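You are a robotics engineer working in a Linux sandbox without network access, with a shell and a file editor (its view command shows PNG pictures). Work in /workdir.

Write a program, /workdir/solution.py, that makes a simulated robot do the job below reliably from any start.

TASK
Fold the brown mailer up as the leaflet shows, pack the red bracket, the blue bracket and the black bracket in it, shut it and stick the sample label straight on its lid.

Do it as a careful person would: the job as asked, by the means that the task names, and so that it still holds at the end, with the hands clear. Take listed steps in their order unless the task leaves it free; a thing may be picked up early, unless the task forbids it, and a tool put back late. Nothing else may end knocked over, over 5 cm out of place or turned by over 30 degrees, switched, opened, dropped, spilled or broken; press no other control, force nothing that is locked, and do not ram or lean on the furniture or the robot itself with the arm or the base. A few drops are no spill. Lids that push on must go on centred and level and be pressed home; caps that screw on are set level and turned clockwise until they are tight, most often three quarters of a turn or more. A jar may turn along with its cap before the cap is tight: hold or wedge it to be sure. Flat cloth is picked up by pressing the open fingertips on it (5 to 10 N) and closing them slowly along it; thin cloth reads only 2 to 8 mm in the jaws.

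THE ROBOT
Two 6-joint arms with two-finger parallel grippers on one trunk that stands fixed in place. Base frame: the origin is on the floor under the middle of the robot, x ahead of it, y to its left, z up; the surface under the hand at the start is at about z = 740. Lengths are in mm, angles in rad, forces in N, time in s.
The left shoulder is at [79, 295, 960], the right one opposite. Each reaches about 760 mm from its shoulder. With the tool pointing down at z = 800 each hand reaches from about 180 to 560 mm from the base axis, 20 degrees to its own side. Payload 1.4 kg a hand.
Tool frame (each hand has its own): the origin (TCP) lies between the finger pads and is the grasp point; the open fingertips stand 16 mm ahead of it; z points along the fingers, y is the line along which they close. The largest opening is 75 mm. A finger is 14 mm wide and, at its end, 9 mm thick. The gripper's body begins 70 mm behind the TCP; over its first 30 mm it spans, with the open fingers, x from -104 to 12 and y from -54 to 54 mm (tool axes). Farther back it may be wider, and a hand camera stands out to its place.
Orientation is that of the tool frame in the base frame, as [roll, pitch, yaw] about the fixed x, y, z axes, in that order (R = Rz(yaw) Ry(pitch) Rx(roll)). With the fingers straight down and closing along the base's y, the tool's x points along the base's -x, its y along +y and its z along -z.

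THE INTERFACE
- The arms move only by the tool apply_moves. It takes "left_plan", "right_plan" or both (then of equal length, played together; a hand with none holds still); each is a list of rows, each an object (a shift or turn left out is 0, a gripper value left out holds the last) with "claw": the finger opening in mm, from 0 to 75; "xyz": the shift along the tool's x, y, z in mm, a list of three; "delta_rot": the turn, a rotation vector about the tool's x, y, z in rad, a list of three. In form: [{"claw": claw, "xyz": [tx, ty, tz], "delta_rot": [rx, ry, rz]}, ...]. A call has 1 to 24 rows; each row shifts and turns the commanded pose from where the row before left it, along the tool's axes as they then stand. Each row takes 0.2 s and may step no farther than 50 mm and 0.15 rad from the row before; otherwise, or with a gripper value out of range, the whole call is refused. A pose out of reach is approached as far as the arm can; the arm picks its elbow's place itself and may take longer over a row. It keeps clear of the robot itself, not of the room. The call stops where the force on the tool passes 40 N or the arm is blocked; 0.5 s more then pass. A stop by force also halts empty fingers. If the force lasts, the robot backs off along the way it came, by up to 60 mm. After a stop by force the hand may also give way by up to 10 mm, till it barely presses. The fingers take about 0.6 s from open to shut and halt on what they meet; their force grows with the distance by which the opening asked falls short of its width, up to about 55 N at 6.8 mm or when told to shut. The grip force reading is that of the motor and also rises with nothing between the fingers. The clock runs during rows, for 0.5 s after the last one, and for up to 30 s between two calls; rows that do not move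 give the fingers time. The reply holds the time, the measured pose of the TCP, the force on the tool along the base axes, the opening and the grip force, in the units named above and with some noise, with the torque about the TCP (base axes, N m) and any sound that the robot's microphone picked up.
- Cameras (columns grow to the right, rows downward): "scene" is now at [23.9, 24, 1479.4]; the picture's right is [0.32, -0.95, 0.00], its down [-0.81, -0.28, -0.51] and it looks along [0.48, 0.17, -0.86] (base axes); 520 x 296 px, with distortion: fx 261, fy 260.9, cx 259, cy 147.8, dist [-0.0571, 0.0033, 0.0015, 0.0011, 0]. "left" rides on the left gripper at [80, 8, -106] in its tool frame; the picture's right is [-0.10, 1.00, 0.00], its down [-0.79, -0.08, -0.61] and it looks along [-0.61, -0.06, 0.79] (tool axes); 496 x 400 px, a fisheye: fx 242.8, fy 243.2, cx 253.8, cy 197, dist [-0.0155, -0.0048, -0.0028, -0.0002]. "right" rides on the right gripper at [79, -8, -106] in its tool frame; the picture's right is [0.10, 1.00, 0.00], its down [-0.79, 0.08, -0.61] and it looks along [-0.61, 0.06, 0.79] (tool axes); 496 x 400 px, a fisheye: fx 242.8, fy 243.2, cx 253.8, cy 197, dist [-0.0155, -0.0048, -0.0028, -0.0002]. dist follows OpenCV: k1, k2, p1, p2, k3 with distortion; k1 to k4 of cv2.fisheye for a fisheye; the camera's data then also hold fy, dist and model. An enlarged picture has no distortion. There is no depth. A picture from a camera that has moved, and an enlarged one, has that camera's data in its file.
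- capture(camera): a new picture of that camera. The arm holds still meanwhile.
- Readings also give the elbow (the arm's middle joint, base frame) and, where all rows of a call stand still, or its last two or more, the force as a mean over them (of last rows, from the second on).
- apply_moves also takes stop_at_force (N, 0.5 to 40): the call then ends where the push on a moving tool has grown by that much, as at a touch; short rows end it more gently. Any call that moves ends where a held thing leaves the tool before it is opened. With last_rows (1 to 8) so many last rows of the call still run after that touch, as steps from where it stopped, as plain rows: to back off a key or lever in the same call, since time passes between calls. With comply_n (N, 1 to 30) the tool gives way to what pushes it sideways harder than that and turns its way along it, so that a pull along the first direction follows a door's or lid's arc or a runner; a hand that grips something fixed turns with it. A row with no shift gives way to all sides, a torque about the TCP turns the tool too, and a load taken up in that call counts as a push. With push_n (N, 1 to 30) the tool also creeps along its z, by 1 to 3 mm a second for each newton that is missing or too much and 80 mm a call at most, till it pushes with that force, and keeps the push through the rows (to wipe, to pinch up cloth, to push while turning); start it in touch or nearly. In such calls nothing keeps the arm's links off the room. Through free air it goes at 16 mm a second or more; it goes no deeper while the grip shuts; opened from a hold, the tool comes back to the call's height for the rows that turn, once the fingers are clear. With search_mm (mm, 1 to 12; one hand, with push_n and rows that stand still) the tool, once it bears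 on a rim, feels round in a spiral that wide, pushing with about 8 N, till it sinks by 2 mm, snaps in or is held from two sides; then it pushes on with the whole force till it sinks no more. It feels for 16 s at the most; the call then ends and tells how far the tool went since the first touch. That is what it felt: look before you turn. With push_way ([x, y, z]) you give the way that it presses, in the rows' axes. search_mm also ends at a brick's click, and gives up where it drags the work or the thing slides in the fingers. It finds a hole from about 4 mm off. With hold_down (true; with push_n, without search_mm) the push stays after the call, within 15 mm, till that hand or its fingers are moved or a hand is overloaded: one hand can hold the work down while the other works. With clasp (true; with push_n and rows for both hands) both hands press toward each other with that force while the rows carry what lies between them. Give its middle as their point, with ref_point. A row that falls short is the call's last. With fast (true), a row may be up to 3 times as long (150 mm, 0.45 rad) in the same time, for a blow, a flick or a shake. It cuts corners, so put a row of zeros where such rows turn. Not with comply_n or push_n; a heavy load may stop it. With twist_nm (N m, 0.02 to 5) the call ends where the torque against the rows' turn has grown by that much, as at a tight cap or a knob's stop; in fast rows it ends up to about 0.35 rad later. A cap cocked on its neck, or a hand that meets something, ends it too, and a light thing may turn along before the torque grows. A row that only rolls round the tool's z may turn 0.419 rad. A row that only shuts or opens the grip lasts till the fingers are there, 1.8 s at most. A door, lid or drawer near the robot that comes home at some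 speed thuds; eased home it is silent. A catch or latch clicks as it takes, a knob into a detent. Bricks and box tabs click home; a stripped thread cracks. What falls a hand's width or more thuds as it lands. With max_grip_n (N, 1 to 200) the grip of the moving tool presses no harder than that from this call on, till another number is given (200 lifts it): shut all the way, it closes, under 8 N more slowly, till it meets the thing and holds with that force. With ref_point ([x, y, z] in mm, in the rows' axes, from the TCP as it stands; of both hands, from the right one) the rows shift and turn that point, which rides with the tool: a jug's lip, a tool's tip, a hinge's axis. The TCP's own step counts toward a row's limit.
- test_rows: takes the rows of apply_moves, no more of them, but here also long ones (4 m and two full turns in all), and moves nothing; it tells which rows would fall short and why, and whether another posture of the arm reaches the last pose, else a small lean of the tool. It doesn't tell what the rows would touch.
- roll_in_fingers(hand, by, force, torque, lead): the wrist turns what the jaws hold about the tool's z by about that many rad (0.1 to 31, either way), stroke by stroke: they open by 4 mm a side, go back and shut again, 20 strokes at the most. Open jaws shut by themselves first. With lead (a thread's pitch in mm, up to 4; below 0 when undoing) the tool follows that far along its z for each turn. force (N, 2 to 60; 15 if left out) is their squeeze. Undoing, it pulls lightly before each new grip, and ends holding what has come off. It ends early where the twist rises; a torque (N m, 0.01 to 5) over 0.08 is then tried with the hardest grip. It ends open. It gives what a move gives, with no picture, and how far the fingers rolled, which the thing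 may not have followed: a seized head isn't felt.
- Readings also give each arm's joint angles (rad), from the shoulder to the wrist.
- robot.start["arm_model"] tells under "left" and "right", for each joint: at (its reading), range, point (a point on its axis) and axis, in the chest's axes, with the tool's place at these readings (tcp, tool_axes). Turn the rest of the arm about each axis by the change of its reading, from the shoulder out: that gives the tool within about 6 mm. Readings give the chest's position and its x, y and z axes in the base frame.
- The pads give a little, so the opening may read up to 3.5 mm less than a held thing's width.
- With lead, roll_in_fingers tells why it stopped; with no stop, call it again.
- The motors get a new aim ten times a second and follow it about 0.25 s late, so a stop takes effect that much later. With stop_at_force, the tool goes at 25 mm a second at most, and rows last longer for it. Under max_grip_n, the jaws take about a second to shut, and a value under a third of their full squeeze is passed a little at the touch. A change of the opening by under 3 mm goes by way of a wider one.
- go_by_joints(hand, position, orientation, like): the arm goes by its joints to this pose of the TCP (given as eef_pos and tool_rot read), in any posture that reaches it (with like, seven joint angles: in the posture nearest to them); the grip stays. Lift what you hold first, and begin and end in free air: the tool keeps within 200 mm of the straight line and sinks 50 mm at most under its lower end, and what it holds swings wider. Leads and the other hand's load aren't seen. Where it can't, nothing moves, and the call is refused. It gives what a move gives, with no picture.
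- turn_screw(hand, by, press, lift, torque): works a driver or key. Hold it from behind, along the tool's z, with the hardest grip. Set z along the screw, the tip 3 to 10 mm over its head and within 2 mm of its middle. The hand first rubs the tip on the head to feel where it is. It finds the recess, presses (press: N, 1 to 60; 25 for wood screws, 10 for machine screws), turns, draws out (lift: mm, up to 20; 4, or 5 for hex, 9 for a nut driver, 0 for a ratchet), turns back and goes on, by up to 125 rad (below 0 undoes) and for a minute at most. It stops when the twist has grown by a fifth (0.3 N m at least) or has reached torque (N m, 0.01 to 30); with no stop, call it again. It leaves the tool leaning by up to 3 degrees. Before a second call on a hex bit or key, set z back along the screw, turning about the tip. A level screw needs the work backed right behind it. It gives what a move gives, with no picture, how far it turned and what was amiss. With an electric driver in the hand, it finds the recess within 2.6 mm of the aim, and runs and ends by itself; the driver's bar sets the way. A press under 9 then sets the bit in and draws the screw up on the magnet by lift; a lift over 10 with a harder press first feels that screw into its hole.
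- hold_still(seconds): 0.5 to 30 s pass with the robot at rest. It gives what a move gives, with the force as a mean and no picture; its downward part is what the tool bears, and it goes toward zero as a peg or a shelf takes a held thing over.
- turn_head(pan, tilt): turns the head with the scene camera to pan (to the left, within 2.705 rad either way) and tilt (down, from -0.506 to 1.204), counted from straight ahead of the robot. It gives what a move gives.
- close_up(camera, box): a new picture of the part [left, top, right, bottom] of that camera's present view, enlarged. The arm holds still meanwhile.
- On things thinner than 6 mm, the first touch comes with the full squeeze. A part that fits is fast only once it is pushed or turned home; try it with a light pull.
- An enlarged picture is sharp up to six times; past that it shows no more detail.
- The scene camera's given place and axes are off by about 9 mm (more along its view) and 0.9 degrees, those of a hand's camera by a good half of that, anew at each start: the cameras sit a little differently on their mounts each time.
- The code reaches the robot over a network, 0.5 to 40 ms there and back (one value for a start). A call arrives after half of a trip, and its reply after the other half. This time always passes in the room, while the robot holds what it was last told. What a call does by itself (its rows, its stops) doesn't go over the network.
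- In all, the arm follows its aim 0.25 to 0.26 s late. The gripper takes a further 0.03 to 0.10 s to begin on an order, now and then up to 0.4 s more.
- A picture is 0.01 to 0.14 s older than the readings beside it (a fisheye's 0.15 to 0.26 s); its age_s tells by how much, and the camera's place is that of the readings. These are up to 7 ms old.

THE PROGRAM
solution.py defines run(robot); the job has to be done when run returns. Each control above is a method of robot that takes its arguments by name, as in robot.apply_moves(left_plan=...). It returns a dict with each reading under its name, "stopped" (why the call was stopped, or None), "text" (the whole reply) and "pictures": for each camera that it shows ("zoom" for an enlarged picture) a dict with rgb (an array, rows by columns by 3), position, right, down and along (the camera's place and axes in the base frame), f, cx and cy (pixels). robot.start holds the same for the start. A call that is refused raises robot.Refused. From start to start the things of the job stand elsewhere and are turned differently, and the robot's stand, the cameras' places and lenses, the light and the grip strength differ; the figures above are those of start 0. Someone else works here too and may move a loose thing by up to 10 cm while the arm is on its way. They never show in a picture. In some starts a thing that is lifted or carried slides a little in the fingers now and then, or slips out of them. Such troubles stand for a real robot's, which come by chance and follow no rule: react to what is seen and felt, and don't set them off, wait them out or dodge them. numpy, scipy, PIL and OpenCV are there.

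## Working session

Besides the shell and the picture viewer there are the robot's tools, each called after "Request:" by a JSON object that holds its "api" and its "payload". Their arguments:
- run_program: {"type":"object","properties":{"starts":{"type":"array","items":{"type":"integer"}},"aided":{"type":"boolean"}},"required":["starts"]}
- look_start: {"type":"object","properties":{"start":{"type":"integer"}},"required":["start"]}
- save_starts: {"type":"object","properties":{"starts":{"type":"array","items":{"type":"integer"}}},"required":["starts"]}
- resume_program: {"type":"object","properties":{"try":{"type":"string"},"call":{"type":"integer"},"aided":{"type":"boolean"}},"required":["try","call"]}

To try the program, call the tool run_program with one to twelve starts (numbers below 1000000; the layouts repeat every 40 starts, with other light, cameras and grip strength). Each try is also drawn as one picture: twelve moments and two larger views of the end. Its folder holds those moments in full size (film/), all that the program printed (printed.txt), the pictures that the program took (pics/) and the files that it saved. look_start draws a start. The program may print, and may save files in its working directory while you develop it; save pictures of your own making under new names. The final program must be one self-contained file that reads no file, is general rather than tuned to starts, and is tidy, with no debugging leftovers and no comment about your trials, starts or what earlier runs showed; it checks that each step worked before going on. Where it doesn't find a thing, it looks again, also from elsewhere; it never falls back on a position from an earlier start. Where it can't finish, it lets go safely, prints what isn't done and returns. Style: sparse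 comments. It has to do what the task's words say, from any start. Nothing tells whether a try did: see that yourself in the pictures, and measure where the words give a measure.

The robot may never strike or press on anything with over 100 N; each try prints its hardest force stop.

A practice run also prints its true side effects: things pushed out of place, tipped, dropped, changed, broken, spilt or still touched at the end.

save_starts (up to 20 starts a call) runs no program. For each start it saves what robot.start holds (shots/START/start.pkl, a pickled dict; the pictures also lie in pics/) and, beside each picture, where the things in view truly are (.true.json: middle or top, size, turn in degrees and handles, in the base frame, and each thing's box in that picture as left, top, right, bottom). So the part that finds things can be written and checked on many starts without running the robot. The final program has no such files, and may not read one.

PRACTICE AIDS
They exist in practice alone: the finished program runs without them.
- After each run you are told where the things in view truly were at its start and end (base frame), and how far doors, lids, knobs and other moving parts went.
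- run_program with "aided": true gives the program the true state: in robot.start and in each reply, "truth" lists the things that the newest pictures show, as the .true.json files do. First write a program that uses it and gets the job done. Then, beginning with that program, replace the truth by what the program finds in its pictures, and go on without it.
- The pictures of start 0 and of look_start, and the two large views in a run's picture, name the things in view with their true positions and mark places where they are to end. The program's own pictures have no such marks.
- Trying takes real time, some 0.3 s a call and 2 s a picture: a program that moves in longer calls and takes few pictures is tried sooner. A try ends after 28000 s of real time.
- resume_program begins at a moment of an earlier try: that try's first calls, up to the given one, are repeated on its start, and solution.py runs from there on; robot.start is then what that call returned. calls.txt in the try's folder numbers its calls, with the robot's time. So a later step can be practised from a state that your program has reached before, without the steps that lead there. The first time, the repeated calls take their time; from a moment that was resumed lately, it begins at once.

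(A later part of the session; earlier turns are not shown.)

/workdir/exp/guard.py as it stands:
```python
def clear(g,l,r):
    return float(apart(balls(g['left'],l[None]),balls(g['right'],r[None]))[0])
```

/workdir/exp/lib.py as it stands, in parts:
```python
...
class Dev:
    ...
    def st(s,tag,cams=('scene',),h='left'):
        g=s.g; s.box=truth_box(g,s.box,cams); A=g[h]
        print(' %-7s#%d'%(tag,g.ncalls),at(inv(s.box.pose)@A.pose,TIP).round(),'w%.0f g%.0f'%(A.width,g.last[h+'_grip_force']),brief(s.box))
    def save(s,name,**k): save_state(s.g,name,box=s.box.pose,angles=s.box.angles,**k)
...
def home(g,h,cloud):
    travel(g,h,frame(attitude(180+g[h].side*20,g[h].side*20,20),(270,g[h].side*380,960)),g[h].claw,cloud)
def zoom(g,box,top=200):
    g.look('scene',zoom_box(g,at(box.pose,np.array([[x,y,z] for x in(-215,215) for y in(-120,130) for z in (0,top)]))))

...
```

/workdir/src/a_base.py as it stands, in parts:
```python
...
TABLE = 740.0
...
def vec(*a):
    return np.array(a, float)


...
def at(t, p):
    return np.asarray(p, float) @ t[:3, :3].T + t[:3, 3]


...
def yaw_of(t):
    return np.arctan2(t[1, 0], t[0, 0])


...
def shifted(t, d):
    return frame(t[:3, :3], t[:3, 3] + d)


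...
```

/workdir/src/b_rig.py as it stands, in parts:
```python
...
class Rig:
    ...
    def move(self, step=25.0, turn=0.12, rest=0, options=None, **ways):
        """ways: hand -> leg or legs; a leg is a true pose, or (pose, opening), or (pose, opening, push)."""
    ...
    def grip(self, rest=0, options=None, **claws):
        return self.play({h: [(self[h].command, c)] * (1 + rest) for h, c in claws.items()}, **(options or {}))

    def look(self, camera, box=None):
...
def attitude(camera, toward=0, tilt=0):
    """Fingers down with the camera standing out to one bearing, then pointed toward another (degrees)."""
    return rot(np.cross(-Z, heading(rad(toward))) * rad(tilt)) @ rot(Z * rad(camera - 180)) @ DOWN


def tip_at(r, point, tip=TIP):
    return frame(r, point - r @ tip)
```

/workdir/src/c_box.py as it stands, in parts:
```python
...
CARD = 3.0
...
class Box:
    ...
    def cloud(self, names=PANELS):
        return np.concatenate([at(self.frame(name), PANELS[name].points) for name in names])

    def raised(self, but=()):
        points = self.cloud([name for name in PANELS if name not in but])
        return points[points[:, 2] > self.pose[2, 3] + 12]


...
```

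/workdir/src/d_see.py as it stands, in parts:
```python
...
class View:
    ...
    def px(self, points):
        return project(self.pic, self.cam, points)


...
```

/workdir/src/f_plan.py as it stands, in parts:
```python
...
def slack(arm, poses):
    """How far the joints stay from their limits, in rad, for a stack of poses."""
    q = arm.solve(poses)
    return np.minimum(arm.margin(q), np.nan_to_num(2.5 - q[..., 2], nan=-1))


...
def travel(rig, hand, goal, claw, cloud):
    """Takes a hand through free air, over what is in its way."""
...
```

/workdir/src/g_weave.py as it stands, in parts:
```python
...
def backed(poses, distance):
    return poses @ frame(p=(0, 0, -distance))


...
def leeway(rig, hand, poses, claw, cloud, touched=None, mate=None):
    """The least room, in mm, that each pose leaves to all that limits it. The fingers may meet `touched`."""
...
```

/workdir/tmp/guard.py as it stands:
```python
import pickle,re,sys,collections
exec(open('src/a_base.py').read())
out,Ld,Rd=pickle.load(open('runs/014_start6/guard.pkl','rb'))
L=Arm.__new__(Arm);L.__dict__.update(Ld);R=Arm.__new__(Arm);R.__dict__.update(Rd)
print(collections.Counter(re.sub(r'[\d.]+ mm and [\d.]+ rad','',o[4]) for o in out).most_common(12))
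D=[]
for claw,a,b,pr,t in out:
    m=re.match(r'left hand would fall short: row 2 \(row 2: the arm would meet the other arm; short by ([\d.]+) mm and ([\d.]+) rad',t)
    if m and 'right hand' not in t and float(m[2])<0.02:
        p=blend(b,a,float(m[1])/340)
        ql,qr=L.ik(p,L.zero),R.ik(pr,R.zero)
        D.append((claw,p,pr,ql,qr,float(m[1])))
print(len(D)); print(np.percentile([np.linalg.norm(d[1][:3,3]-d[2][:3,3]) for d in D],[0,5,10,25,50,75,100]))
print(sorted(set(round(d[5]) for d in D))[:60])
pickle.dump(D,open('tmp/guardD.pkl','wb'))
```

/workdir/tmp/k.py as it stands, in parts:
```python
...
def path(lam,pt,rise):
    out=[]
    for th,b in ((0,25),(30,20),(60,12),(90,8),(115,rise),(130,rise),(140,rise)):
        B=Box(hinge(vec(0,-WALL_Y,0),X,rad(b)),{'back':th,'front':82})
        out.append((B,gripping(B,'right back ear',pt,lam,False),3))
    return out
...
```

```bash
cd /workdir; for f in e48 e49 e50 e51 e52; do echo "#### $f"; cat exp/$f.py; done; cat build.py; ls runs | tail -12
```

```text
#### e48
def run(robot):
    d=Dev(robot); g=d.g; box=d.box
    g.grip(right=30); g.move(right=backed(g['right'].aim,70)); do_hold(d,'right'); d.save('held')
    do_break(d,'left','tuck'); do_fold(d,'left','tuck',110,45,0,1.4); let_go(d,'left'); d.save('tuck')
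    do_break(d,'left','left wing'); do_fold(d,'left','left wing',58,82); d.save('wing')
    g.grip(right=30); g.move(right=backed(g['right'].aim,70)); d.st('off',('right','scene'),'right')
    do_break(d,'right','right wing'); do_fold(d,'right','right wing',58,82); let_go(d,'right'); let_go(d,'left')
    for h in HANDS: home(g,h,d.box.cloud())
    d.st('done'); zoom(g,d.box); d.save('flaps')
#### e49
def run(robot):
    d=Dev(robot); g=d.g; box=d.box; H=g['right'].aim
    g.grip(right=16); g.move(step=8,rest=1,right=backed(H,18)); g.move(step=8,rest=1,right=H); g.grip(right=0); d.st('regrip',('left','scene')); d.save('tuck')
    do_break(d,'left','left wing'); do_fold(d,'left','left wing',58,82); d.save('wing')
    if d.box.angles['left wing']<150: return
    g.grip(right=30); g.move(right=backed(g['right'].aim,70)); d.st('off',('right','scene'),'right')
    do_break(d,'right','right wing'); do_fold(d,'right','right wing',58,82); let_go(d,'right'); let_go(d,'left')
    for h in HANDS: home(g,h,d.box.cloud())
    d.st('done'); zoom(g,d.box); d.save('flaps')
#### e50
def run(robot):
    d=Dev(robot); g=d.g; box=d.box
    g.grip(right=30); g.move(right=backed(g['right'].aim,70)); d.st('off',('right','scene'),'right')
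    do_break(d,'right','right wing'); do_fold(d,'right','right wing',58,82); let_go(d,'left'); home(g,'left',d.box.cloud()); d.save('wings')
    A=g['right']; b=d.box; G=inv(b.frame('lid'))@A.aim; way=[b.bent({'lid':a}).frame('lid')@G for a in (15,30,45,60)]; print(slack(A,np.array(way)))
    way=[p for p in way if slack(A,p[None])[0]>0.03]
    g.move(step=5,turn=0.07,rest=2,right=[(p,0,-Z*3) for p in way]); d.st('bent',('right','scene'),'right'); g.call('hold_still',seconds=4)
    g.move(step=5,turn=0.07,right=(way[1],0,0*Z)); d.box=d.box.bent({'lid':30}); let_go(d,'right'); zoom(g,d.box); d.save('flaps')
    home(g,'right',d.box.cloud()); do_shut(d,'left'); d.save('shut')
#### e51
def run(robot):
    d=Dev(robot); g=d.g; box=d.box
    do_break(d,'left','left wing'); do_fold(d,'left','left wing',58,82,21); let_go(d,'left')
    g.grip(right=30); g.move(right=backed(g['right'].aim,70)); d.st('off',('right','scene'),'right'); home(g,'right',d.box.cloud()); d.save('lw')
    do_wallhold(d,'left')
    do_break(d,'right','right wing'); do_fold(d,'right','right wing',58,82,21,1.2); let_go(d,'right'); d.save('wings')
    b=d.box; rest=b.cloud(['base','front','back','right outer','right top']); opts=[((26,y),a,f) for y in (-5,5) for a in (-30,-15,0,15,30,45) for f in (0,1)]; way=[]; free=99
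    for a in (b.angles['lid'],15,30,42):
        bb=b.bent({'lid':a}); P=np.array([gripping(bb,'right wing',*o) for o in opts]); way.append(P); free=np.minimum(free,leeway(g,'right',P,3,bb.cloud([n for n in PANELS if n!='right wing']),None,posture(g['left']) if len(way)==1 else None))
    k=np.argmax(free); print('lid',opts[k],free[k])
    g.grip(left=24); g.move(left=backed(g['left'].aim,50)); home(g,'left',b.cloud())
    travel(g,'right',backed(way[0][k],50),24,b.cloud()); g.move(step=8,rest=1,right=way[0][k]); g.grip(rest=1,right=0)
    g.move(step=5,turn=0.07,rest=2,right=[(p[k],0,-Z*3) for p in way[1:]]); d.st('bent',('right','scene'),'right')
    g.move(step=5,turn=0.07,right=(way[2][k],0,0*Z)); g.grip(right=24); g.move(step=10,right=backed(g['right'].aim,50)); d.st('free',('right','scene'),'right'); d.save('flaps')
    home(g,'right',d.box.cloud()); do_shut(d,'left'); d.save('shut')
#### e52
def run(robot):
    d=Dev(robot); g=d.g; box=d.box
    g.grip(left=24); g.move(left=backed(g['left'].aim,50)); d.st('x',('left','scene')); box=d.box
    P=np.concatenate([box.pose@standing(LEVEL,20,vec(x,y,CARD)) for x in (-45,-30) for y in (-30,-20)]); cloud=np.r_[box.raised(),box.bent({'lid':12}).raised()]
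    free=np.minimum(leeway(g,'left',P,20,cloud),leeway(g,'left',backed(P,40),20,cloud)); away=(-at(inv(box.pose),balls(g['left'],P))[...,0]-RADII).min(1)
    k=np.nanargmax(np.minimum(free,10)*3+np.minimum(away,45)*0.5); print(free[k]); tell(box,P[k:k+1]); press(g,'left',P[k],box,20,17)
    do_tip(d,'right',-35)
    unpin(g,'left'); g.move(left=backed(g['left'].aim,60)); home(g,'left',d.box.cloud()); d.st('alone',('right','scene'),'right'); d.save('flaps')
    do_shut(d,'right'); d.save('shut')
import sys,glob,base64,zlib
parts=sorted(glob.glob('src/[a-y]_*.py'))
s=''.join(open(p).read() for p in parts)
for extra in sys.argv[1:]:
    if extra.endswith('.state'): s+='\nSTATE=%r\n'%base64.b64encode(zlib.compress(open(extra,'rb').read())).decode()
    else: s+='\n\n'+open(extra).read()
open('solution.py','w').write(s)
compile(s,'solution.py','exec')
084_start6
085_start6
086_start6
087_start6
088_start6
089_start6
090_start6
091_start6
092_start6
093_start6
094_start6
095_start6
```

```bash
cd /workdir; python3 -c "
import json
t=json.load(open('shots/6/pics/000_scene.true.json')) if __import__('os').path.exists('shots/6/pics/000_scene.true.json') else None
import glob
print(glob.glob('shots/6/pics/*'))
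for x in (t if isinstance(t,list) else t.get('things',t)): print(x)
"; tail -30 runs/092_start6/printed.txt; ls runs/092_start6 runs/095_start6 runs/093_start6
```

```text
['shots/6/pics/000_scene.png', 'shots/6/pics/000_left.json', 'shots/6/pics/000_left.png', 'shots/6/pics/000_scene.json', 'shots/6/pics/000_scene.true.json', 'shots/6/pics/000_right.true.json', 'shots/6/pics/000_right.png', 'shots/6/pics/000_left.true.json', 'shots/6/pics/000_right.json']
{'name': 'brown mailer', 'centre': [451.0, 53.0, 741.0], 'size': [186.0, 113.0, 3.0], 'yaw': -86.0, 'tilt': 0, 'foot_top_z': [740.0, 743.0], 'box': [211, 150, 259, 179]}
{'name': 'red bracket', 'centre': [473.0, -246.0, 758.0], 'size': [24.0, 66.0, 36.0], 'yaw': -1.0, 'tilt': 0, 'foot_top_z': [740.0, 776.0], 'box': [309, 145, 329, 155]}
{'name': 'brown mailer inside', 'top': [455.0, 53.0, 743.0], 'size': [142.0, 86.0], 'yaw': -86.0}
{'name': 'blue bracket', 'centre': [364.0, -201.0, 758.0], 'size': [24.0, 66.0, 36.0], 'yaw': 106.0, 'tilt': 0, 'foot_top_z': [740.0, 776.0], 'box': [304, 167, 319, 189]}
{'name': 'black bracket', 'centre': [401.0, -269.0, 758.0], 'size': [24.0, 66.0, 36.0], 'yaw': -48.0, 'tilt': 0, 'foot_top_z': [740.0, 776.0], 'box': [319, 158, 339, 177]}
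{'name': 'sample label', 'centre': [614.0, -165.0, 815.0], 'size': [60.0, 80.0, 0.0], 'yaw': -74.0, 'tilt': 0, 'foot_top_z': [815.0, 816.0], 'box': [282, 101, 306, 121]}
{'name': 'brown mailer front wall', 'centre': [367.0, 46.0, 741.0], 'moves': 'turns', 'axis': [-0.08, 1.0, 0.0], 'pivot': [395.0, 48.0, 741.0], 'now': 0.0, 'shut_open': [90.0, 0.0], 'box': [213, 173, 267, 194]}
{'name': 'brown mailer right front ear', 'centre': [376.0, -68.0, 741.0], 'handles': [[382.0, -87.0, 741.0]], 'moves': 'turns', 'axis': [-1.0, -0.08, 0.0], 'pivot': [372.0, -44.0, 741.0], 'now': -0.0, 'shut_open': [90.0, 0.0], 'box': [265, 171, 281, 187]}
{'name': 'brown mailer right inner wall', 'centre': [466.0, -134.0, 741.0], 'handles': [[467.0, -154.0, 741.0]], 'moves': 'turns', 'axis': [-1.0, -0.08, 0.0], 'pivot': [463.0, -105.0, 741.0], 'now': 0.0, 'shut_open': [90.0, 0.0], 'box': [278, 142, 298, 169]}
{'name': 'brown mailer left front ear', 'centre': [359.0, 161.0, 741.0], 'handles': [[361.0, 181.0, 741.0]], 'moves': 'turns', 'axis': [1.0, 0.08, 0.0], 'pivot': [359.0, 136.0, 741.0], 'now': -0.0, 'shut_open': [90.0, 0.0], 'box': [197, 179, 213, 194]}
{'name': 'pallet bracket', 'centre': [420.0, -373.0, 762.0], 'size': [24.0, 66.0, 36.0], 'yaw': -93.0, 'tilt': 0, 'foot_top_z': [744.0, 780.0], 'box': [351, 151, 362, 171]}
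{'name': 'brown mailer right wall top', 'centre': [463.0, -102.0, 741.0], 'moves': 'turns', 'axis': [-1.0, -0.08, 0.0], 'pivot': [463.0, -98.0, 741.0], 'now': 0.0, 'shut_open': [90.0, 0.0], 'box': [276, 144, 283, 169]}
{'name': 'brown mailer right outer wall', 'centre': [461.0, -70.0, 741.0], 'moves': 'turns', 'axis': [-1.0, -0.08, 0.0], 'pivot': [458.0, -40.0, 741.0], 'now': -0.0, 'shut_open': [90.0, 0.0], 'box': [268, 143, 282, 172]}
{'name': 'pallet bracket', 'centre': [420.0, -427.0, 762.0], 'size': [24.0, 66.0, 36.0], 'yaw': -90.0, 'tilt': 0, 'foot_top_z': [744.0, 780.0], 'box': [369, 150, 379, 170]}
{'name': 'brown mailer left outer wall', 'centre': [442.0, 175.0, 741.0], 'moves': 'turns', 'axis': [1.0, 0.08, 0.0], 'pivot': [444.0, 146.0, 741.0], 'now': -0.0, 'shut_open': [90.0, 0.0], 'box': [195, 150, 212, 181]}
{'name': 'pallet bracket', 'centre': [520.0, -373.0, 762.0], 'size': [24.0, 66.0, 36.0], 'yaw': -88.0, 'tilt': 0, 'foot_top_z': [744.0, 780.0]}
 off    #568 [139.  47. 115.] w31 g0 (402 38 -84 t1) lid=4 tuck=96 lw=172
right wing ((24, -10), 30, 0) 5.59481143951416
 bent   #575 [ 92.  38. 115.] w2 g54 (404 37 -83 t1) lid=4 tuck=96 lw=172 rw=65
 free   #580 [132.  17. 145.] w30 g0 (404 37 -83 t1) lid=4 tuck=96 lw=172 rw=31
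right wing (30, 0, 1) -5.030113220214844
 w2     #586 [ 85.  52. 117.] w40 g0 (407 37 -83 t0) lid=5 tuck=96 lw=172 rw=95
 w3     #588 [ 67.  50. 117.] w40 g0 (408 37 -83 t0) lid=5 tuck=97 lw=172 rw=118
 w4     #590 [ 66.  49. 119.] w40 g0 (414 45 -82 t0) lid=5 tuck=97 lw=172 rw=120
 pinch  #594 [ 71.  62. 119.] w4 g41 (412 47 -81 t0) lid=4 tuck=101 lw=172 rw=172
 free   #599 [-62.  39. 169.] w61 g0 (406 69 -86 t1) lid=2 tuck=93 lw=104 rw=172
STATE wings call 600
[0.65 0.42 0.17 0.01]
 bent   #603 [ 73.  22. 104.] w3 g37 (408 73 -86 t0) lid=44 tuck=93 lw=104 rw=172
 free   #609 [136.   9. 135.] w62 g0 (405 75 -88 t0) lid=24 tuck=93 lw=104 rw=103
STATE flaps call 610
shut 15.406431198120117
   tip [ -0.  63. 148.] tilt 12 lean -152 cam -110
   tip [ -0.  -7. 114.] tilt 12 lean 128 cam -111
   tip [ -0. -24.  75.] tilt 12 lean 88 cam -111
 lid    #616 [  0.  34. 132.] w0 g41 (379 75 -89 t0) lid=30 tuck=93 lw=103 rw=103
 lid    #619 [ -1.  21. 118.] w0 g42 (377 75 -89 t0) lid=44 tuck=93 lw=103 rw=103
 lid    #622 [-2.  9. 98.] w0 g42 (377 74 -89 t0) lid=61 tuck=93 lw=103 rw=103
 lid    #625 [-2. -0. 82.] w0 g42 (377 75 -89 t0) lid=76 tuck=93 lw=103 rw=103
 lid    #628 [-1. -2. 70.] w0 g42 (377 75 -89 t0) lid=86 tuck=93 lw=103 rw=103
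 press4 #631 [-1. -2. 60.] w0 g42 (377 75 -89 t0) lid=97 tuck=93 lw=103 rw=103
 press9 #634 [-2. -2. 59.] w0 g42 (377 75 -89 t0) lid=97 tuck=93 lw=103 rw=103
 up     #638 [ -4.   5. 124.] w0 g42 (376 71 -89 t0) lid=60 tuck=94 lw=103 rw=103
STATE shut call 639
runs/092_start6:
calls.txt
film
film.png
flaps.state
pics
printed.txt
shut.state
solution.py
wings.state

runs/093_start6:
calls.txt
film
film.png
lw.state
pics
printed.txt
solution.py
wings.state

runs/095_start6:
calls.txt
film
film.png
flaps.state
pics
printed.txt
solution.py
```

Request:
{"api": "look_start", "payload": {"start": 6}}

```text
clock: 0.0
left_eef_pos: [273.6, 24.3, 955.7]
left_tool_rot: [-3.14, 0.011, 3.138]
left_wrist_force: [-0.1, 0.6, 0.1]
left_ft_torque: [0.01, 0.01, 0.0]
left_width: 75.2
left_grip_force: 0.0
left_joint angles: [0.822, 0.401, 0.0, 1.435, 1.299, 1.578, 0.82]
left_elbow: [142.3, 213.3, 1203.4]
right_eef_pos: [332.8, -214.0, 955.5]
right_tool_rot: [3.136, 0.005, 3.14]
right_wrist_force: [-0.8, -0.2, 0.3]
right_ft_torque: [0.04, 0.0, 0.0]
right_width: 74.8
right_grip_force: 0.0
right_joint angles: [0.264, 0.213, 0.0, 1.686, 1.237, 1.567, 0.265]
right_elbow: [134.3, -282.1, 1216.7]
chest position: [0.0, 0.0, 960.0]
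chest axes: [[1.0, -0.0004, 0.0], [0.0004, 1.0, 0.0], [0.0, 0.0, 1.0]]
head pan, tilt: [-0.051, 0.998]
pictures: runs/096_start6/pics/000_scene.png, runs/096_start6/pics/000_right.png, runs/096_start6/pics/000_left.png
```

View /workdir/runs/096_start6/pics/000_scene.png

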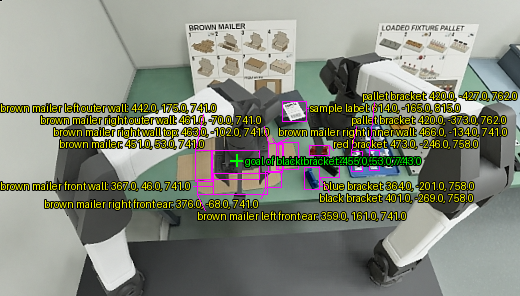

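```bash
cd /workdir; ls pics tmp runs/092_start6/pics runs/092_start6/film | head -150 | tr '\n' ' '; python3 - <<'E'
import pickle
L=pickle.load(open('tmp/lay.pkl','rb'))
seen={}
for s,d in L.items():
    for n,t in d.items():
        if n not in seen: seen[n]=(s,t)
for n,(s,t) in seen.items(): print(s,n,{k:v for k,v in t.items() if k not in('name','box')} if isinstance(t,dict) else t)
E
```

```text
pics:  runs/092_start6/film: 00_0s.png 01_49s.png 02_98s.png 03_166s.png 04_263s.png 05_405s.png 06_628s.png 07_777s.png 08_852s.png 09_892s.png 10_898s.png 11_910s.png  runs/092_start6/pics: 617_zoom.json 617_zoom.png 620_right.json 620_right.png 621_scene.json 621_scene.png 627_right.json 627_right.png 628_scene.json 628_scene.png 632_right.json 632_right.png 633_scene.json 633_scene.png 639_right.json 639_right.png 641_right.json 641_right.png 643_right.json 643_right.png 646_right.json 646_right.png 647_scene.json 647_scene.png 648_zoom.json 648_zoom.png 651_left.json 651_left.png 652_scene.json 652_scene.png 655_right.json 655_right.png 656_scene.json 656_scene.png 661_right.json 661_right.png 662_scene.json 662_scene.png 663_zoom.json 663_zoom.png 668_left.json 668_left.png 669_scene.json 669_scene.png 671_left.json 671_left.png 672_scene.json 672_scene.png 674_left.json 674_left.png 675_scene.json 675_scene.png 677_left.json 677_left.png 678_scene.json 678_scene.png 680_left.json 680_left.png 681_scene.json 681_scene.png 683_left.json 683_left.png 684_scene.json 684_scene.png 686_left.json 686_left.png 687_scene.json 687_scene.png 690_left.json 690_left.png 691_scene.json 691_scene.png 692_zoom.json 692_zoom.png  tmp: D.pkl b4.py cal.pkl cal1.py col.py ear.py fing.py fr.py fr2.py geo.py guard.py guard2.py guard3.py guard4.py guard5.py guardD.pkl guardx.npy k.py lay.pkl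 lay.py lay0.png lay1.png m.png m2.png pin.py pts.py reach.py rect.png rect.py t1.py t2.py t3.py t4.py t5.py t6.py t7.py t8.py tr.py vis0.py 0 brown mailer {'centre': [455.0, 314.0, 741.0], 'size': [186.0, 113.0, 3.0], 'yaw': -106.0, 'tilt': 0, 'foot_top_z': [740.0, 743.0]}
0 red bracket {'centre': [673.0, -123.0, 758.0], 'size': [24.0, 66.0, 36.0], 'yaw': -148.0, 'tilt': 0, 'foot_top_z': [740.0, 776.0]}
0 brown mailer inside {'top': [459.0, 313.0, 743.0], 'size': [142.0, 86.0], 'yaw': -106.0}
0 blue bracket {'centre': [384.0, 12.0, 758.0], 'size': [24.0, 66.0, 36.0], 'yaw': -72.0, 'tilt': 0, 'foot_top_z': [740.0, 776.0]}
0 black bracket {'centre': [460.0, -182.0, 758.0], 'size': [24.0, 66.0, 36.0], 'yaw': 123.0, 'tilt': 0, 'foot_top_z': [740.0, 776.0]}
0 sample label {'centre': [463.0, -66.0, 815.0], 'size': [60.0, 80.0, 0.0], 'yaw': -83.0, 'tilt': 0, 'foot_top_z': [815.0, 816.0]}
0 brown mailer right front ear {'centre': [342.0, 228.0, 741.0], 'handles': [[340.0, 208.0, 741.0]], 'moves': 'turns', 'axis': [-0.96, 0.28, 0.0], 'pivot': [347.0, 252.0, 741.0], 'now': -0.0, 'shut_open': [90.0, 0.0]}
0 brown mailer right outer wall {'centre': [421.0, 197.0, 741.0], 'moves': 'turns', 'axis': [-0.96, 0.28, 0.0], 'pivot': [429.0, 225.0, 741.0], 'now': -0.0, 'shut_open': [90.0, 0.0]}
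0 brown mailer right wall top {'centre': [411.0, 166.0, 741.0], 'moves': 'turns', 'axis': [-0.96, 0.28, 0.0], 'pivot': [412.0, 169.0, 741.0], 'now': 0.0, 'shut_open': [90.0, 0.0]}
0 brown mailer right inner wall {'centre': [402.0, 135.0, 741.0], 'handles': [[397.0, 115.0, 741.0]], 'moves': 'turns', 'axis': [-0.96, 0.28, 0.0], 'pivot': [411.0, 163.0, 741.0], 'now': 0.0, 'shut_open': [90.0, 0.0]}
0 brown mailer front wall {'centre': [373.0, 338.0, 741.0], 'moves': 'turns', 'axis': [0.28, 0.96, 0.0], 'pivot': [401.0, 330.0, 741.0], 'now': 0.0, 'shut_open': [90.0, 0.0]}
0 brown mailer right back ear {'centre': [503.0, 180.0, 741.0], 'handles': [[494.0, 163.0, 741.0]], 'moves': 'turns', 'axis': [-0.96, 0.28, 0.0], 'pivot': [513.0, 204.0, 741.0], 'now': 0.0, 'shut_open': [90.0, 0.0]}
0 brown mailer back wall {'centre': [537.0, 290.0, 741.0], 'moves': 'turns', 'axis': [-0.28, -0.96, 0.0], 'pivot': [509.0, 298.0, 741.0], 'now': -0.0, 'shut_open': [90.0, 0.0]}
0 brown mailer left front ear {'centre': [407.0, 448.0, 741.0], 'handles': [[416.0, 466.0, 741.0]], 'moves': 'turns', 'axis': [0.96, -0.28, 0.0], 'pivot': [398.0, 425.0, 741.0], 'now': -0.0, 'shut_open': [90.0, 0.0]}
1 brown mailer left outer wall {'centre': [340.0, 428.0, 741.0], 'moves': 'turns', 'axis': [1.0, 0.04, 0.0], 'pivot': [341.0, 398.0, 741.0], 'now': -0.0, 'shut_open': [90.0, 0.0]}
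1 brown mailer right lid wing {'centre': [520.0, 210.0, 741.0], 'handles': [[533.0, 190.0, 741.0]], 'moves': 'turns', 'axis': [-1.0, -0.04, 0.0], 'pivot': [517.0, 231.0, 741.0], 'now': 0.0, 'shut_open': [90.0, 0.0]}
3 brown mailer left back ear {'centre': [353.0, 247.0, 741.0], 'handles': [[339.0, 233.0, 741.0]], 'moves': 'turns', 'axis': [-0.55, 0.83, 0.0], 'pivot': [372.0, 262.0, 741.0], 'now': 0.0, 'shut_open': [90.0, 0.0]}
3 brown mailer left wall top {'centre': [366.0, 154.0, 741.0], 'moves': 'turns', 'axis': [-0.55, 0.83, 0.0], 'pivot': [369.0, 156.0, 741.0], 'now': 0.0, 'shut_open': [90.0, 0.0]}
3 brown mailer left inner wall {'centre': [340.0, 137.0, 741.0], 'handles': [[322.0, 125.0, 741.0]], 'moves': 'turns', 'axis': [-0.55, 0.83, 0.0], 'pivot': [363.0, 153.0, 741.0], 'now': 0.0, 'shut_open': [90.0, 0.0]}
3 brown mailer left lid wing {'centre': [315.0, 325.0, 741.0], 'handles': [[292.0, 324.0, 741.0]], 'moves': 'turns', 'axis': [-0.55, 0.83, 0.0], 'pivot': [334.0, 334.0, 741.0], 'now': 0.0, 'shut_open': [90.0, 0.0]}
3 brown mailer lid {'centre': [401.0, 381.0, 741.0], 'moves': 'turns', 'axis': [0.83, 0.55, 0.0], 'pivot': [432.0, 335.0, 741.0], 'now': -0.0, 'shut_open': [90.0, 0.0]}
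4 shallow bracket tray {'centre': [470.0, -327.0, 747.0], 'size': [180.0, 220.0, 14.0], 'yaw': -90.0, 'tilt': 0, 'foot_top_z': [740.0, 754.0]}
17 label feeder {'centre': [493.0, -179.0, 777.0], 'size': [120.0, 118.0, 75.0], 'yaw': -81.0, 'tilt': 0, 'foot_top_z': [740.0, 815.0]}
```

```bash
cd /workdir; for f in e46 e47 e3 e20 e21 e22 e26 e27 e39 e40 e44 e45; do echo "#### $f"; cat exp/$f.py; done; cat runs/089_start6/printed.txt | head -20
```

```text
#### e46
def run(robot):
    d=Dev(robot); g=d.g; box=d.box; out=box.pose[:3,0]
    g.jump('right',shifted(g['right'].pose,Z*15+out*12)); g.move(right=shifted(g['right'].aim,Z*90+out*60)); 
    g.jump('left',shifted(g['left'].pose,Z*15)); g.move(left=backed(g['left'].aim,60)); home(g,'left',box.cloud()); home(g,'right',box.cloud()); d.st('tray',('scene',)); zoom(g,d.box); d.save('tray')
    do_hold(d,'right'); d.save('held')
    do_fold(d,'left','tuck',110,45,40); let_go(d,'left'); d.save('tuck')
    do_fold(d,'left','left wing',62,82,36); d.save('wing')
#### e47
def run(robot):
    d=Dev(robot); g=d.g; box=d.box
    g.move(step=10,rest=2,right=flat(395,40,rad(-90))@inv(box.pose)@g['right'].aim); d.st('moved'); d.save('held')
    do_break(d,'left','tuck'); d.save('tuckb'); f=(0,0,0.5,1,2,2.5,3,3,0)
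    do_fold(d,'left','tuck',110,45,38,0,f); let_go(d,'left'); d.save('tuck')
    do_break(d,'left','left wing'); do_fold(d,'left','left wing',62,82,35,0,np.array(f)*0.7); d.save('wing')
#### e3
def run(robot):
    g=Rig(robot)
    for h in HANDS: park(g,h)
    B,sc=find_blank(g.look('scene')); print(B[:2,3],np.degrees(yaw_of(B)),sc)
    S=sight_from_head(g,B)
    for h in HANDS:
        S+=survey(g,h,B,9); park(g,h)
        print(h,len(S),g.eyes[h].tips)
    pickle.dump((B,S,robot.start,{h:g.eyes[h].tips for h in HANDS}),open('sights.pkl','wb'))
    (B,),mis=adjust(g,[(B,S)])
    print(B[:2,3],np.degrees(yaw_of(B)),mis)
    for h in HANDS: print(h,g[h].error)
    for h,e in g.eyes.items(): print(h,e.error*[1,1,1,57,57,57,100,1,1])
    save_state(g,'cal',box=B)
#### e20
def run(robot):
    g,e=load_state(robot); box=Box(e['box']); A=g['left']
    name='front'; L=57.7
    def st(tag,look=False):
        nonlocal box
        T=inv(H)@A.pose
        print('  %-7s'%tag,'A',at(T,(1,sgn*(A.width/2+9),16))[::2],'B',at(T,(1,-sgn*A.width/2,16))[::2],A.width,g.last['left_grip_force'],(H[:3,:3].T@A.force)[::2],end=' ')
        if look:
            box=truth_box(g,box,['left']); print(brief(box), 'hinge %.1f'%at(inv(H),box.crease(name)[:3,3])[0],end='')
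        print()
    def go(way,**o): return g.play({'left':[(A.order(p),c) for p,c in way]},**o)
    for stage in range(2):
        H=box.crease(name)@frame(p=(0,-30,0)); out=np.degrees(yaw_of(H))
        R0=attitude(out-90); sgn=-np.sign((H[:3,:3].T@R0[:,1])[0])
        def P(psi,press,w,D): return tip_at(rot(H[:3,1]*-rad(psi))@R0,at(H,(-D,0,MID-press)),vec(1,sgn*(w/2+9),16))
        phi0=box.angles[name]; press=52; D=22
        edge=lambda p,D: vec(D+L*np.cos(p)+1.5*np.sin(p),L*np.sin(p)-1.5*np.cos(p)-1.5)
        top=max(p for p in range(0,56,2) if A.reaches(P(p,0,70,D)) and A.reaches(P(p,press,70,D)))
        print('stage',stage,'phi0',phi0,'top',top)
        lean=-2 if phi0<5 else 0
        e0=edge(rad(phi0),D); w0=e0[0]-9; s=max(e0[1],0); wo=min(75,w0+8)
        g.move(left=[(P(lean,-60,wo,D),wo),P(lean,-10,wo,D)]); g.move(step=5,left=P(lean,press,wo,D),rest=1); st('down')
        claw=w0-5; g.grip(left=claw,rest=1); st('shut',True)
        last=lean
        for psi1 in range(6,top+1,4):
            if g.last['left_grip_force']<10 : claw=min(claw,A.width-4); g.grip(left=claw); st('step')
            way=[(P(psi,press+psi/3,A.width+4,D),claw) for psi in np.linspace(last,psi1,3)[1:]]; last=psi1
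            go(way+way[-1:]); st('roll %d'%psi1,True)
            if box.angles[name]<psi1-3: break
        g.call('hold_still',seconds=6); st('held',True)
        psi=psi1
        go([(P(psi,p,A.width+4,D),claw) for p in (40,20)])
        g.grip(left=75,rest=1); g.move(left=[P(psi,-15,75,D),P(psi/2,-50,75,D)]); st('free',True)
        save_state(g,'a%d'%stage,box=box.pose,angles=box.angles)
#### e21
def run(robot):
    g,e=load_state(robot); box=Box(e['box'],e.get('angles')); A=g['left']
    name='front'; L=57.7
    def st(tag,look=False):
        nonlocal box
        T=inv(H)@A.pose
        print('  %-7s'%tag,'A',at(T,(1,sgn*(A.width/2+9),16))[::2],'B',at(T,(1,-sgn*A.width/2,16))[::2],A.width,g.last['left_grip_force'],(H[:3,:3].T@A.force)[::2],end=' ')
        if look:
            box=truth_box(g,box,['left']); print(brief(box), 'hinge %.1f'%at(inv(H),box.crease(name)[:3,3])[0],end='')
        print()
    def go(way,**o): return g.play({'left':[(A.order(p),c) for p,c in way]},**o)
    for stage in range(4):
        H=box.crease(name)@frame(p=(0,-30,0)); out=np.degrees(yaw_of(H))
        R0=attitude(out-90); sgn=-np.sign((H[:3,:3].T@R0[:,1])[0])
        def P(psi,press,w,D): return tip_at(rot(H[:3,1]*-rad(psi))@R0,at(H,(-D,0,MID-press)),vec(1,sgn*(w/2+9),16))
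        phi0=box.angles[name]; press=40; D=22
        edge=lambda p,D: vec(D+L*np.cos(p)+1.5*np.sin(p),L*np.sin(p)-1.5*np.cos(p)-1.5)
        top=max(p for p in range(0,56,2) if A.reaches(P(p,0,70,D)) and A.reaches(P(p,press,70,D)))
        print('stage',stage,'phi0',phi0,'top',top)
        lean=-1 if phi0<5 else 3
        e0=edge(rad(phi0),D); w0=e0[0]-9; s=max(e0[1],0); wo=min(75,w0+8)
        g.move(left=[(P(lean,-60,wo,D),wo),P(lean,-10,wo,D)]); g.move(step=5,left=P(lean,press,wo,D),rest=1); st('down')
        if phi0>22:
            for w in (w0-6,w0-14,w0-24):
                go([(P(lean,press*.8,w+2,D),w)]*2); st('clamp',True)
                if g.last['left_grip_force']>8: break
            else:
                for w in (28,18,10): go([(P(0,press*.5,w,D-3),w)]*2)
                go([(P(0,0,3,12),0)]*3); st('clamped',True)
                save_state(g,'clamped',box=box.pose,angles=box.angles); return
            w0=A.width+4
        claw=w0-5; g.grip(left=claw,rest=1); st('shut',True)
        last=lean
        for psi1 in range(6,top+1,4):
            if g.last['left_grip_force']<8 : claw=min(claw,A.width-4); g.grip(left=claw); st('step')
            way=[(P(psi,press+psi/3,A.width+4,D),claw) for psi in np.linspace(last,psi1,3)[1:]]; last=psi1
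            go(way+way[-1:]); st('roll %d'%psi1,True)
            if box.angles[name]<psi1-3: break
        g.call('hold_still',seconds=6); st('held',True)
        psi=psi1
        go([(P(psi,p,A.width+4,D),claw) for p in (20,)])
        g.grip(left=75,rest=1); g.move(left=[P(psi,-15,75,D),P(psi/2,-50,75,D)]); st('free',True)
        save_state(g,'a%d'%stage,box=box.pose,angles=box.angles)
#### e22
def run(robot):
    g,e=load_state(robot); box=Box(e['box'],e.get('angles')); A=g['left']
    name='front'; L=57.7
    def st(tag,cams=('left',)):
        nonlocal box
        box=truth_box(g,box,cams); print('  %-7s'%tag,A.width,g.last['left_grip_force'],A.force,gap(A.pose,A.aim)[0].round(1),brief(box))
    st('start')
    H=box.crease(name)@frame(p=(0,-25,0)); out=np.degrees(yaw_of(H))
    R0=attitude(out-90); sgn=-np.sign((H[:3,:3].T@R0[:,1])[0])
    RR=lambda t: rot(H[:3,1]*rad(t))@R0
    def P(t,x,z,w): return tip_at(RR(t),at(H,(x,0,z-MID)),vec(1,-sgn*w/2,16))
    t=35; w=26; phi=rad(box.angles[name]); ex,ez=L*np.cos(phi),L*np.sin(phi)
    z=9*np.sin(rad(t))+1; x=ex-(ez-z)*np.tan(rad(t))
    g.move(left=[(P(10,x+25,70,w),w),P(t,x+25,50,w),P(t,x+18,z+8,w)]); g.move(step=4,left=[P(t,x+12,z,w),P(t,x,z,w)],rest=1); st('under')
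    def G(phi,depth,press=0):
        return shifted(tip_at(RR(90-phi),at(H,(L-depth)*vec(np.cos(rad(phi)),0,np.sin(rad(phi))))),-press*Z)
    g.move(step=4,left=(G(90-t,16),0),rest=2); st('shut')
    g.move(step=4,turn=0.08,left=[G(p,16,2) for p in (65,75,90)],rest=1); st('90')
    g.grip(left=12,rest=1); g.move(step=5,left=G(90,30)); g.grip(left=0,rest=1); st('regrip')
    hold=inv(box.pose)@A.pose
    target=flat(420,120,rad(-24))
    g.move(step=12,turn=0.08,left=target@hold,rest=1); st('carried',('left','scene'))
    save_state(g,'carried',box=box.pose,angles=box.angles,hold=hold)
    print(hold)
#### e26
def run(robot):
    d=Dev(robot); g=d.g; A=g['left']; L=57.7; d.st('start')
    H=d.box.crease('front')@frame(p=(0,-50,0)); out=np.degrees(yaw_of(H))
    R=rot(H[:3,1]*rad(15))@attitude(out-90,out+90,28); push=-H[:3,0]
    P=lambda x,z: foot(R,0,at(H,(x,0,z-MID)),push)
    g.move(left=[shifted(A.aim,Z*60),(P(L+10,80),0)])
    Pn=best_pin(g,'right',d.box,[d.box.bent({'front':a}) for a in (20,90,150)],[P(L,0),P(0,40),P(-35,20)],[(20,25),(35,25),(50,25),(65,25)])
    press(g,'right',Pn,d.box); d.st('pinned')
    g.move(left=[P(L+10,10)],rest=1); g.settle('left'); g.move(step=4,left=[P(L+6,3),P(L-4,3)],rest=1)
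    for x,z,f,fz in((48,12,3,-2),(38,25,4,-2),(25,34,5,-2),(10,42,6,-1),(-5,42,7,0),(-18,38,7,2),(-28,30,6,6),(-35,20,4,10)):
        print(round(clear(g,P(x,z),g['right'].pose)),end='')
        g.move(step=3,left=(P(x,z),0,f*push-Z*fz),rest=3); F=A.force@H[:3,:3]; d.st('%d,%d'%(x,z),['left']); print('      ',F,felt(A)@H[:3,:3])
    for k in range(3): g.call('hold_still',seconds=3); print(A.force@H[:3,:3],felt(A)@H[:3,:3])
    d.st('held',['left'])
    g.move(left=[P(-35,40),P(0,80),P(0,120)]); d.st('free',['left','scene']); d.save('front')
#### e27
def run(robot):
    d=Dev(robot); g=d.g; L,R=g['left'],g['right']
    unpin(g,'right'); home(g,'right',d.box.cloud()); d.st('start')
    B=flat(460,200,rad(-125)); heel=lambda a: hinge(vec(-213.8,50.8,0),unit([0.4,0.92,0]),-rad(a)); H=B@heel(15)
    G=gripping(d.box,'front',(30,-25),0,1); hold=inv(d.box.pose)@G; print(slack(L,(H@hold)[None]))
    travel(g,'left',back_off(G,50),30,d.box.cloud()); g.move(step=8,left=G,rest=1); g.grip(left=0,rest=1); d.st('grip')
    g.move(step=10,turn=0.06,left=[blend(d.box.pose,B,0.3)@heel(1)@hold,B@heel(2)@hold,H@hold],rest=1); d.st('lifted',('left','scene')); zoom(g,d.box)
    b=Box(H,d.box.angles); print([ (t['name'],t['centre']) for t in g.truth if 'back' in t['name']], at(b.frame('right back ear'),(26,0,0)),at(b.frame('back'),(29,0,0)))
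    E=gripping(b.bent({'right back ear':12}),'right back ear',(22,22),35); print('floor',at(E,hand_corners(60))[:,2].min())
    travel(g,'right',back_off(E,60),60,b.cloud()); g.look('right'); g.move(step=8,right=E,rest=1); g.look('right'); g.grip(right=0,rest=1); d.st('ear',('right','scene'),'right')
    if R.width<1: return
    g.grip(left=30,rest=1); g.move(left=back_off(L.aim,60)); home(g,'left',b.cloud()); d.st('free',('right','scene'),'right'); zoom(g,d.box)
    d.save('earheld',B=B)
    for th,p in ((0,25),(30,25),(60,22),(90,15),(115,10),(130,9),(140,8)):
        b=Box(B@pitched(p),{'back':th}); g.move(step=8,turn=0.06,right=gripping(b,'right back ear',(22,22),35),rest=1); d.st('%d'%th,('scene',),'right'); print(R.force,R.q)
    zoom(g,d.box)
#### e39
def run(robot):
    d=Dev(robot); g=d.g; L,R=g['left'],g['right']; B=d.e['B']
    def E(th,p,ear=0,B=B): return gripping(Box(B@pitched(p),{'back':th,'right back ear':ear}),'right back ear',(22,22),35)
    g.move(step=8,turn=0.06,right=[E(*k) for k in ((0,25),(30,25),(60,22),(90,15),(115,10),(128,8))],rest=1); d.st('128',h='right')
    for th,p,ear,f in ((135,5,-10,3),(142,2,-22,8),(148,0,-32,13),(152,0,-36,17)):
        P=E(th,p,ear); print('floor',(at(P,hand_corners(3))[:,2].min()-TABLE).round(),leeway(g,'right',P[None],3,np.zeros((0,3))).round())
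        g.move(step=8,turn=0.06,right=(P,0,-f*Z),rest=2); d.st('%d'%th,h='right'); print(R.force,np.degrees(gap(P,R.pose)[1]).round())
    g.call('hold_still',seconds=8); d.st('held',h='right'); zoom(g,d.box)
    W=flat(430,170,rad(-105))
    g.move(step=8,turn=0.06,right=[(E(140,2,-25),0,0*Z),E(120,3,-20),E(100,3,-20),E(88,3,-20),E(88,3,-20,W),E(88,0,-20,W)],rest=1); d.st('back',h='right'); print('floor',at(R.aim,hand_corners(3))[:,2].min()-TABLE)
    g.grip(right=24,rest=1); g.move(right=back_off(R.aim,50)); home(g,'right',d.box.cloud()); d.st('free',h='right'); zoom(g,d.box); d.save('walls')
#### e40
def run(robot):
    d=Dev(robot); g=d.g; g.jump('right',shifted(g['right'].aim,Z*-10)); d.st('start',('left','right','scene')); box=d.box
    states=[box.bent({n:a}) for n in ('front',) for a in (90,110,130,147)]
    Pn,f=plan_pin2(g,'right',box,states,[(x,y) for x in (50,65,110,130,150) for y in (-10,5,25)],50); print(f); tell(box,[Pn]); press(g,'right',Pn,box,50,14); d.st('pinned')
    do_wall(d,'left','front',-20); d.save('walls')
    unpin(g,'right'); home(g,'right',d.box.cloud())
    Pn,f=plan_pin(g,'left',d.box,'right'); press(g,'left',Pn,d.box,36,17); d.st('pinned',('left','scene'))
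    for n in ('front','back'): do_ear(d,'right','right %s ear'%n)
    d.save('ears'); do_side(d,'right'); do_roll(d,'right')
#### e44
def run(robot):
    d=Dev(robot); g=d.g; A=g['right']
    unpin(g,'left'); home(g,'left',d.box.cloud())
    g.move(step=10,right=[backed(A.aim,70)]); d.st('start',('left','right','scene'),'right'); box=d.box
    Pn,f=plan_pin(g,'right',box,'left'); print(f); tell(box,[Pn]); press(g,'right',Pn,box,36,17); d.st('pinned',('left','scene'),'right')
    for n in ('front','back'): do_ear(d,'left','left %s ear'%n)
    d.save('ears'); do_side(d,'left'); do_roll(d,'left')
#### e45
def run(robot):
    d=Dev(robot); g=d.g; do_roll(d,'left')
    g.move(step=10,left=[backed(g['left'].aim,75)]); home(g,'left',d.box.cloud())
    unpin(g,'right'); home(g,'right',d.box.cloud()); d.st('done',('left','scene')); zoom(g,d.box); d.save('tray')
 moved  #490 [-337. -116.  205.] w51 g0 (393 43 -90 t1) front=84 back=84 lo=90 lt=80 li=99 lfe=89 lbe=89 ro=90 rt=78 ri=101 rfe=90 rbe=90
STATE held call 490
tuck ((30, 52), 50, 0) 7.252656911231226
 bent   #497 [-53.  49. 185.] w2 g54 (393 42 -90 t1) front=84 back=84 tuck=64 lo=90 lt=80 li=99 lfe=89 lbe=89 ro=90 rt=78 ri=101 rfe=90 rbe=90
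 free   #502 [-92.  35. 217.] w30 g0 (395 41 -90 t1) front=84 back=84 tuck=31 lo=90 lt=80 li=99 lfe=89 lbe=89 ro=90 rt=78 ri=101 rfe=90 rbe=90
STATE tuckb call 502
tuck (60, 20, -1) 19.147724151611328
 w20    #507 [-50.  97. 212.] w49 g0 (395 41 -90 t0) front=84 back=84 tuck=31 lo=90 lt=80 li=99 lfe=89 lbe=89 ro=90 rt=78 ri=101 rfe=90 rbe=90
 w45    #509 [-49.  90. 210.] w49 g0 (393 40 -89 t0) front=84 back=84 tuck=34 lo=90 lt=80 li=99 lfe=89 lbe=89 ro=90 rt=78 ri=101 rfe=90 rbe=90
 w95    #512 [-53.  76. 198.] w49 g0 (393 39 -90 t1) front=84 back=84 tuck=63 lo=90 lt=80 li=99 lfe=89 lbe=89 ro=90 rt=78 ri=101 rfe=90 rbe=90
 w130   #515 [-55.  78. 168.] w49 g0 (391 40 -91 t2) front=84 back=84 tuck=120 lo=90 lt=80 li=99 lfe=89 lbe=89 ro=90 rt=78 ri=101 rfe=90 rbe=90
 w175   #517 [-50.  79. 156.] w49 g0 (392 39 -91 t3) front=84 back=84 lid=3 tuck=142 lo=90 lt=80 li=99 lfe=89 lbe=89 ro=90 rt=78 ri=101 rfe=90 rbe=90
 pinch  #521 [-51.  65. 154.] w8 g54 (404 31 -87 t1) front=84 back=84 lid=7 tuck=172 lo=90 lt=80 li=99 lfe=89 lbe=89 ro=90 rt=78 ri=101 rfe=90 rbe=90 rw=3
 free   #526 [-84.  42. 199.] w61 g0 (404 36 -91 t0) front=84 back=84 tuck=172 lo=90 lt=80 li=99 lfe=89 lbe=89 ro=90 rt=78 ri=101 rfe=90 rbe=90
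STATE tuck call 526
left wing ((24, -8), -45, 1) 17.364748001098633
 bent   #533 [-91.  48. 136.] w2 g55 (401 38 -91 t0) front=84 back=84 tuck=172 lo=90 lt=80 li=99 lfe=89 lbe=89 lw=65 ro=90 rt=78 ri=101 rfe=90 rbe=90
 free   #538 [-126.   36.  173.] w30 g0 (401 38 -91 t1) front=84 back=84 tuck=172 lo=90 lt=80 li=99 lfe=89 lbe=89 lw=31 ro=90 rt=78 ri=101 rfe=90 rbe=90
left wing (45, 0, 1) 18.34143422710779
 w20    #543 [-118.   96.  118.] w50 g0 (398 38 -91 t0) front=84 back=84 tuck=172 lo=90 lt=80 li=99 lfe=89 lbe=89 lw=31 ro=90 rt=78 ri=101 rfe=90 rbe=90
```

```bash
cd /workdir
cat > exp/e53.py <<'E'
def thing(g,name): return [t for t in g.truth if t['name']==name][0]
def run(robot):
    d=Dev(robot); g=d.g; A=g['right']
    g.grip(right=30); g.move(right=backed(A.aim,70)); home(g,'right',d.box.cloud()); d.st('start'); box=d.box
    T={n:thing(g,n+' bracket') for n in ('red','blue','black') if any(t['name']==n+' bracket' for t in g.truth)}; print(T)
    T={'red':(473,-246,-1),'blue':(364,-201,106),'black':(401,-269,-48)}
    for n,slot in (('blue',-42),('black',0),('red',42)):
        x,y,yaw=T[n]; p=vec(x+2,y+1,TABLE)
        R=max([attitude(yaw+k) for k in (90,270)],key=lambda r:slack(A,tip_at(r,p+Z*12)[None])[0])
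        P=tip_at(R,p+Z*12); travel(g,'right',shifted(P,Z*70),50,box.cloud()); v=g.look('right')
        uv=v.px(p[None]+Z*18)[0]; g.look('right',[uv[0]-60,uv[1]-50,uv[0]+60,uv[1]+50])
        g.move(step=10,rest=1,right=P); g.grip(rest=1,right=0); print(n,'w',A.width,g.last['right_grip_force']); 
        g.move(step=15,rest=2,right=shifted(P,Z*110)); g.look('right'); print(A.force)
        q=at(box.pose,(slot,0,CARD)); by=np.degrees(yaw_of(box.pose))
        opts=[tip_at(attitude(by+k,b,t),q+Z*13) for k in (90,270) for b,t in ((0,0),)]
        G=max(opts,key=lambda P:slack(A,P[None])[0]); print(leeway(g,'right',G[None],40,box.raised()),slack(A,G[None]))
        travel(g,'right',shifted(G,Z*85),0,box.cloud()); g.move(step=10,rest=1,right=G); g.grip(rest=1,right=min(A.width+12,75)); g.move(step=15,right=shifted(G,Z*85)); d.st(n,('right',),'right'); print(thing(g,n+' bracket'))
    home(g,'right',box.cloud()); d.st('packed'); zoom(g,d.box); d.save('packed')
E
python3 build.py exp/dev.py runs/089_start6/held.state exp/guard.py exp/lib.py exp/e53.py
```

```text
(no output)
```

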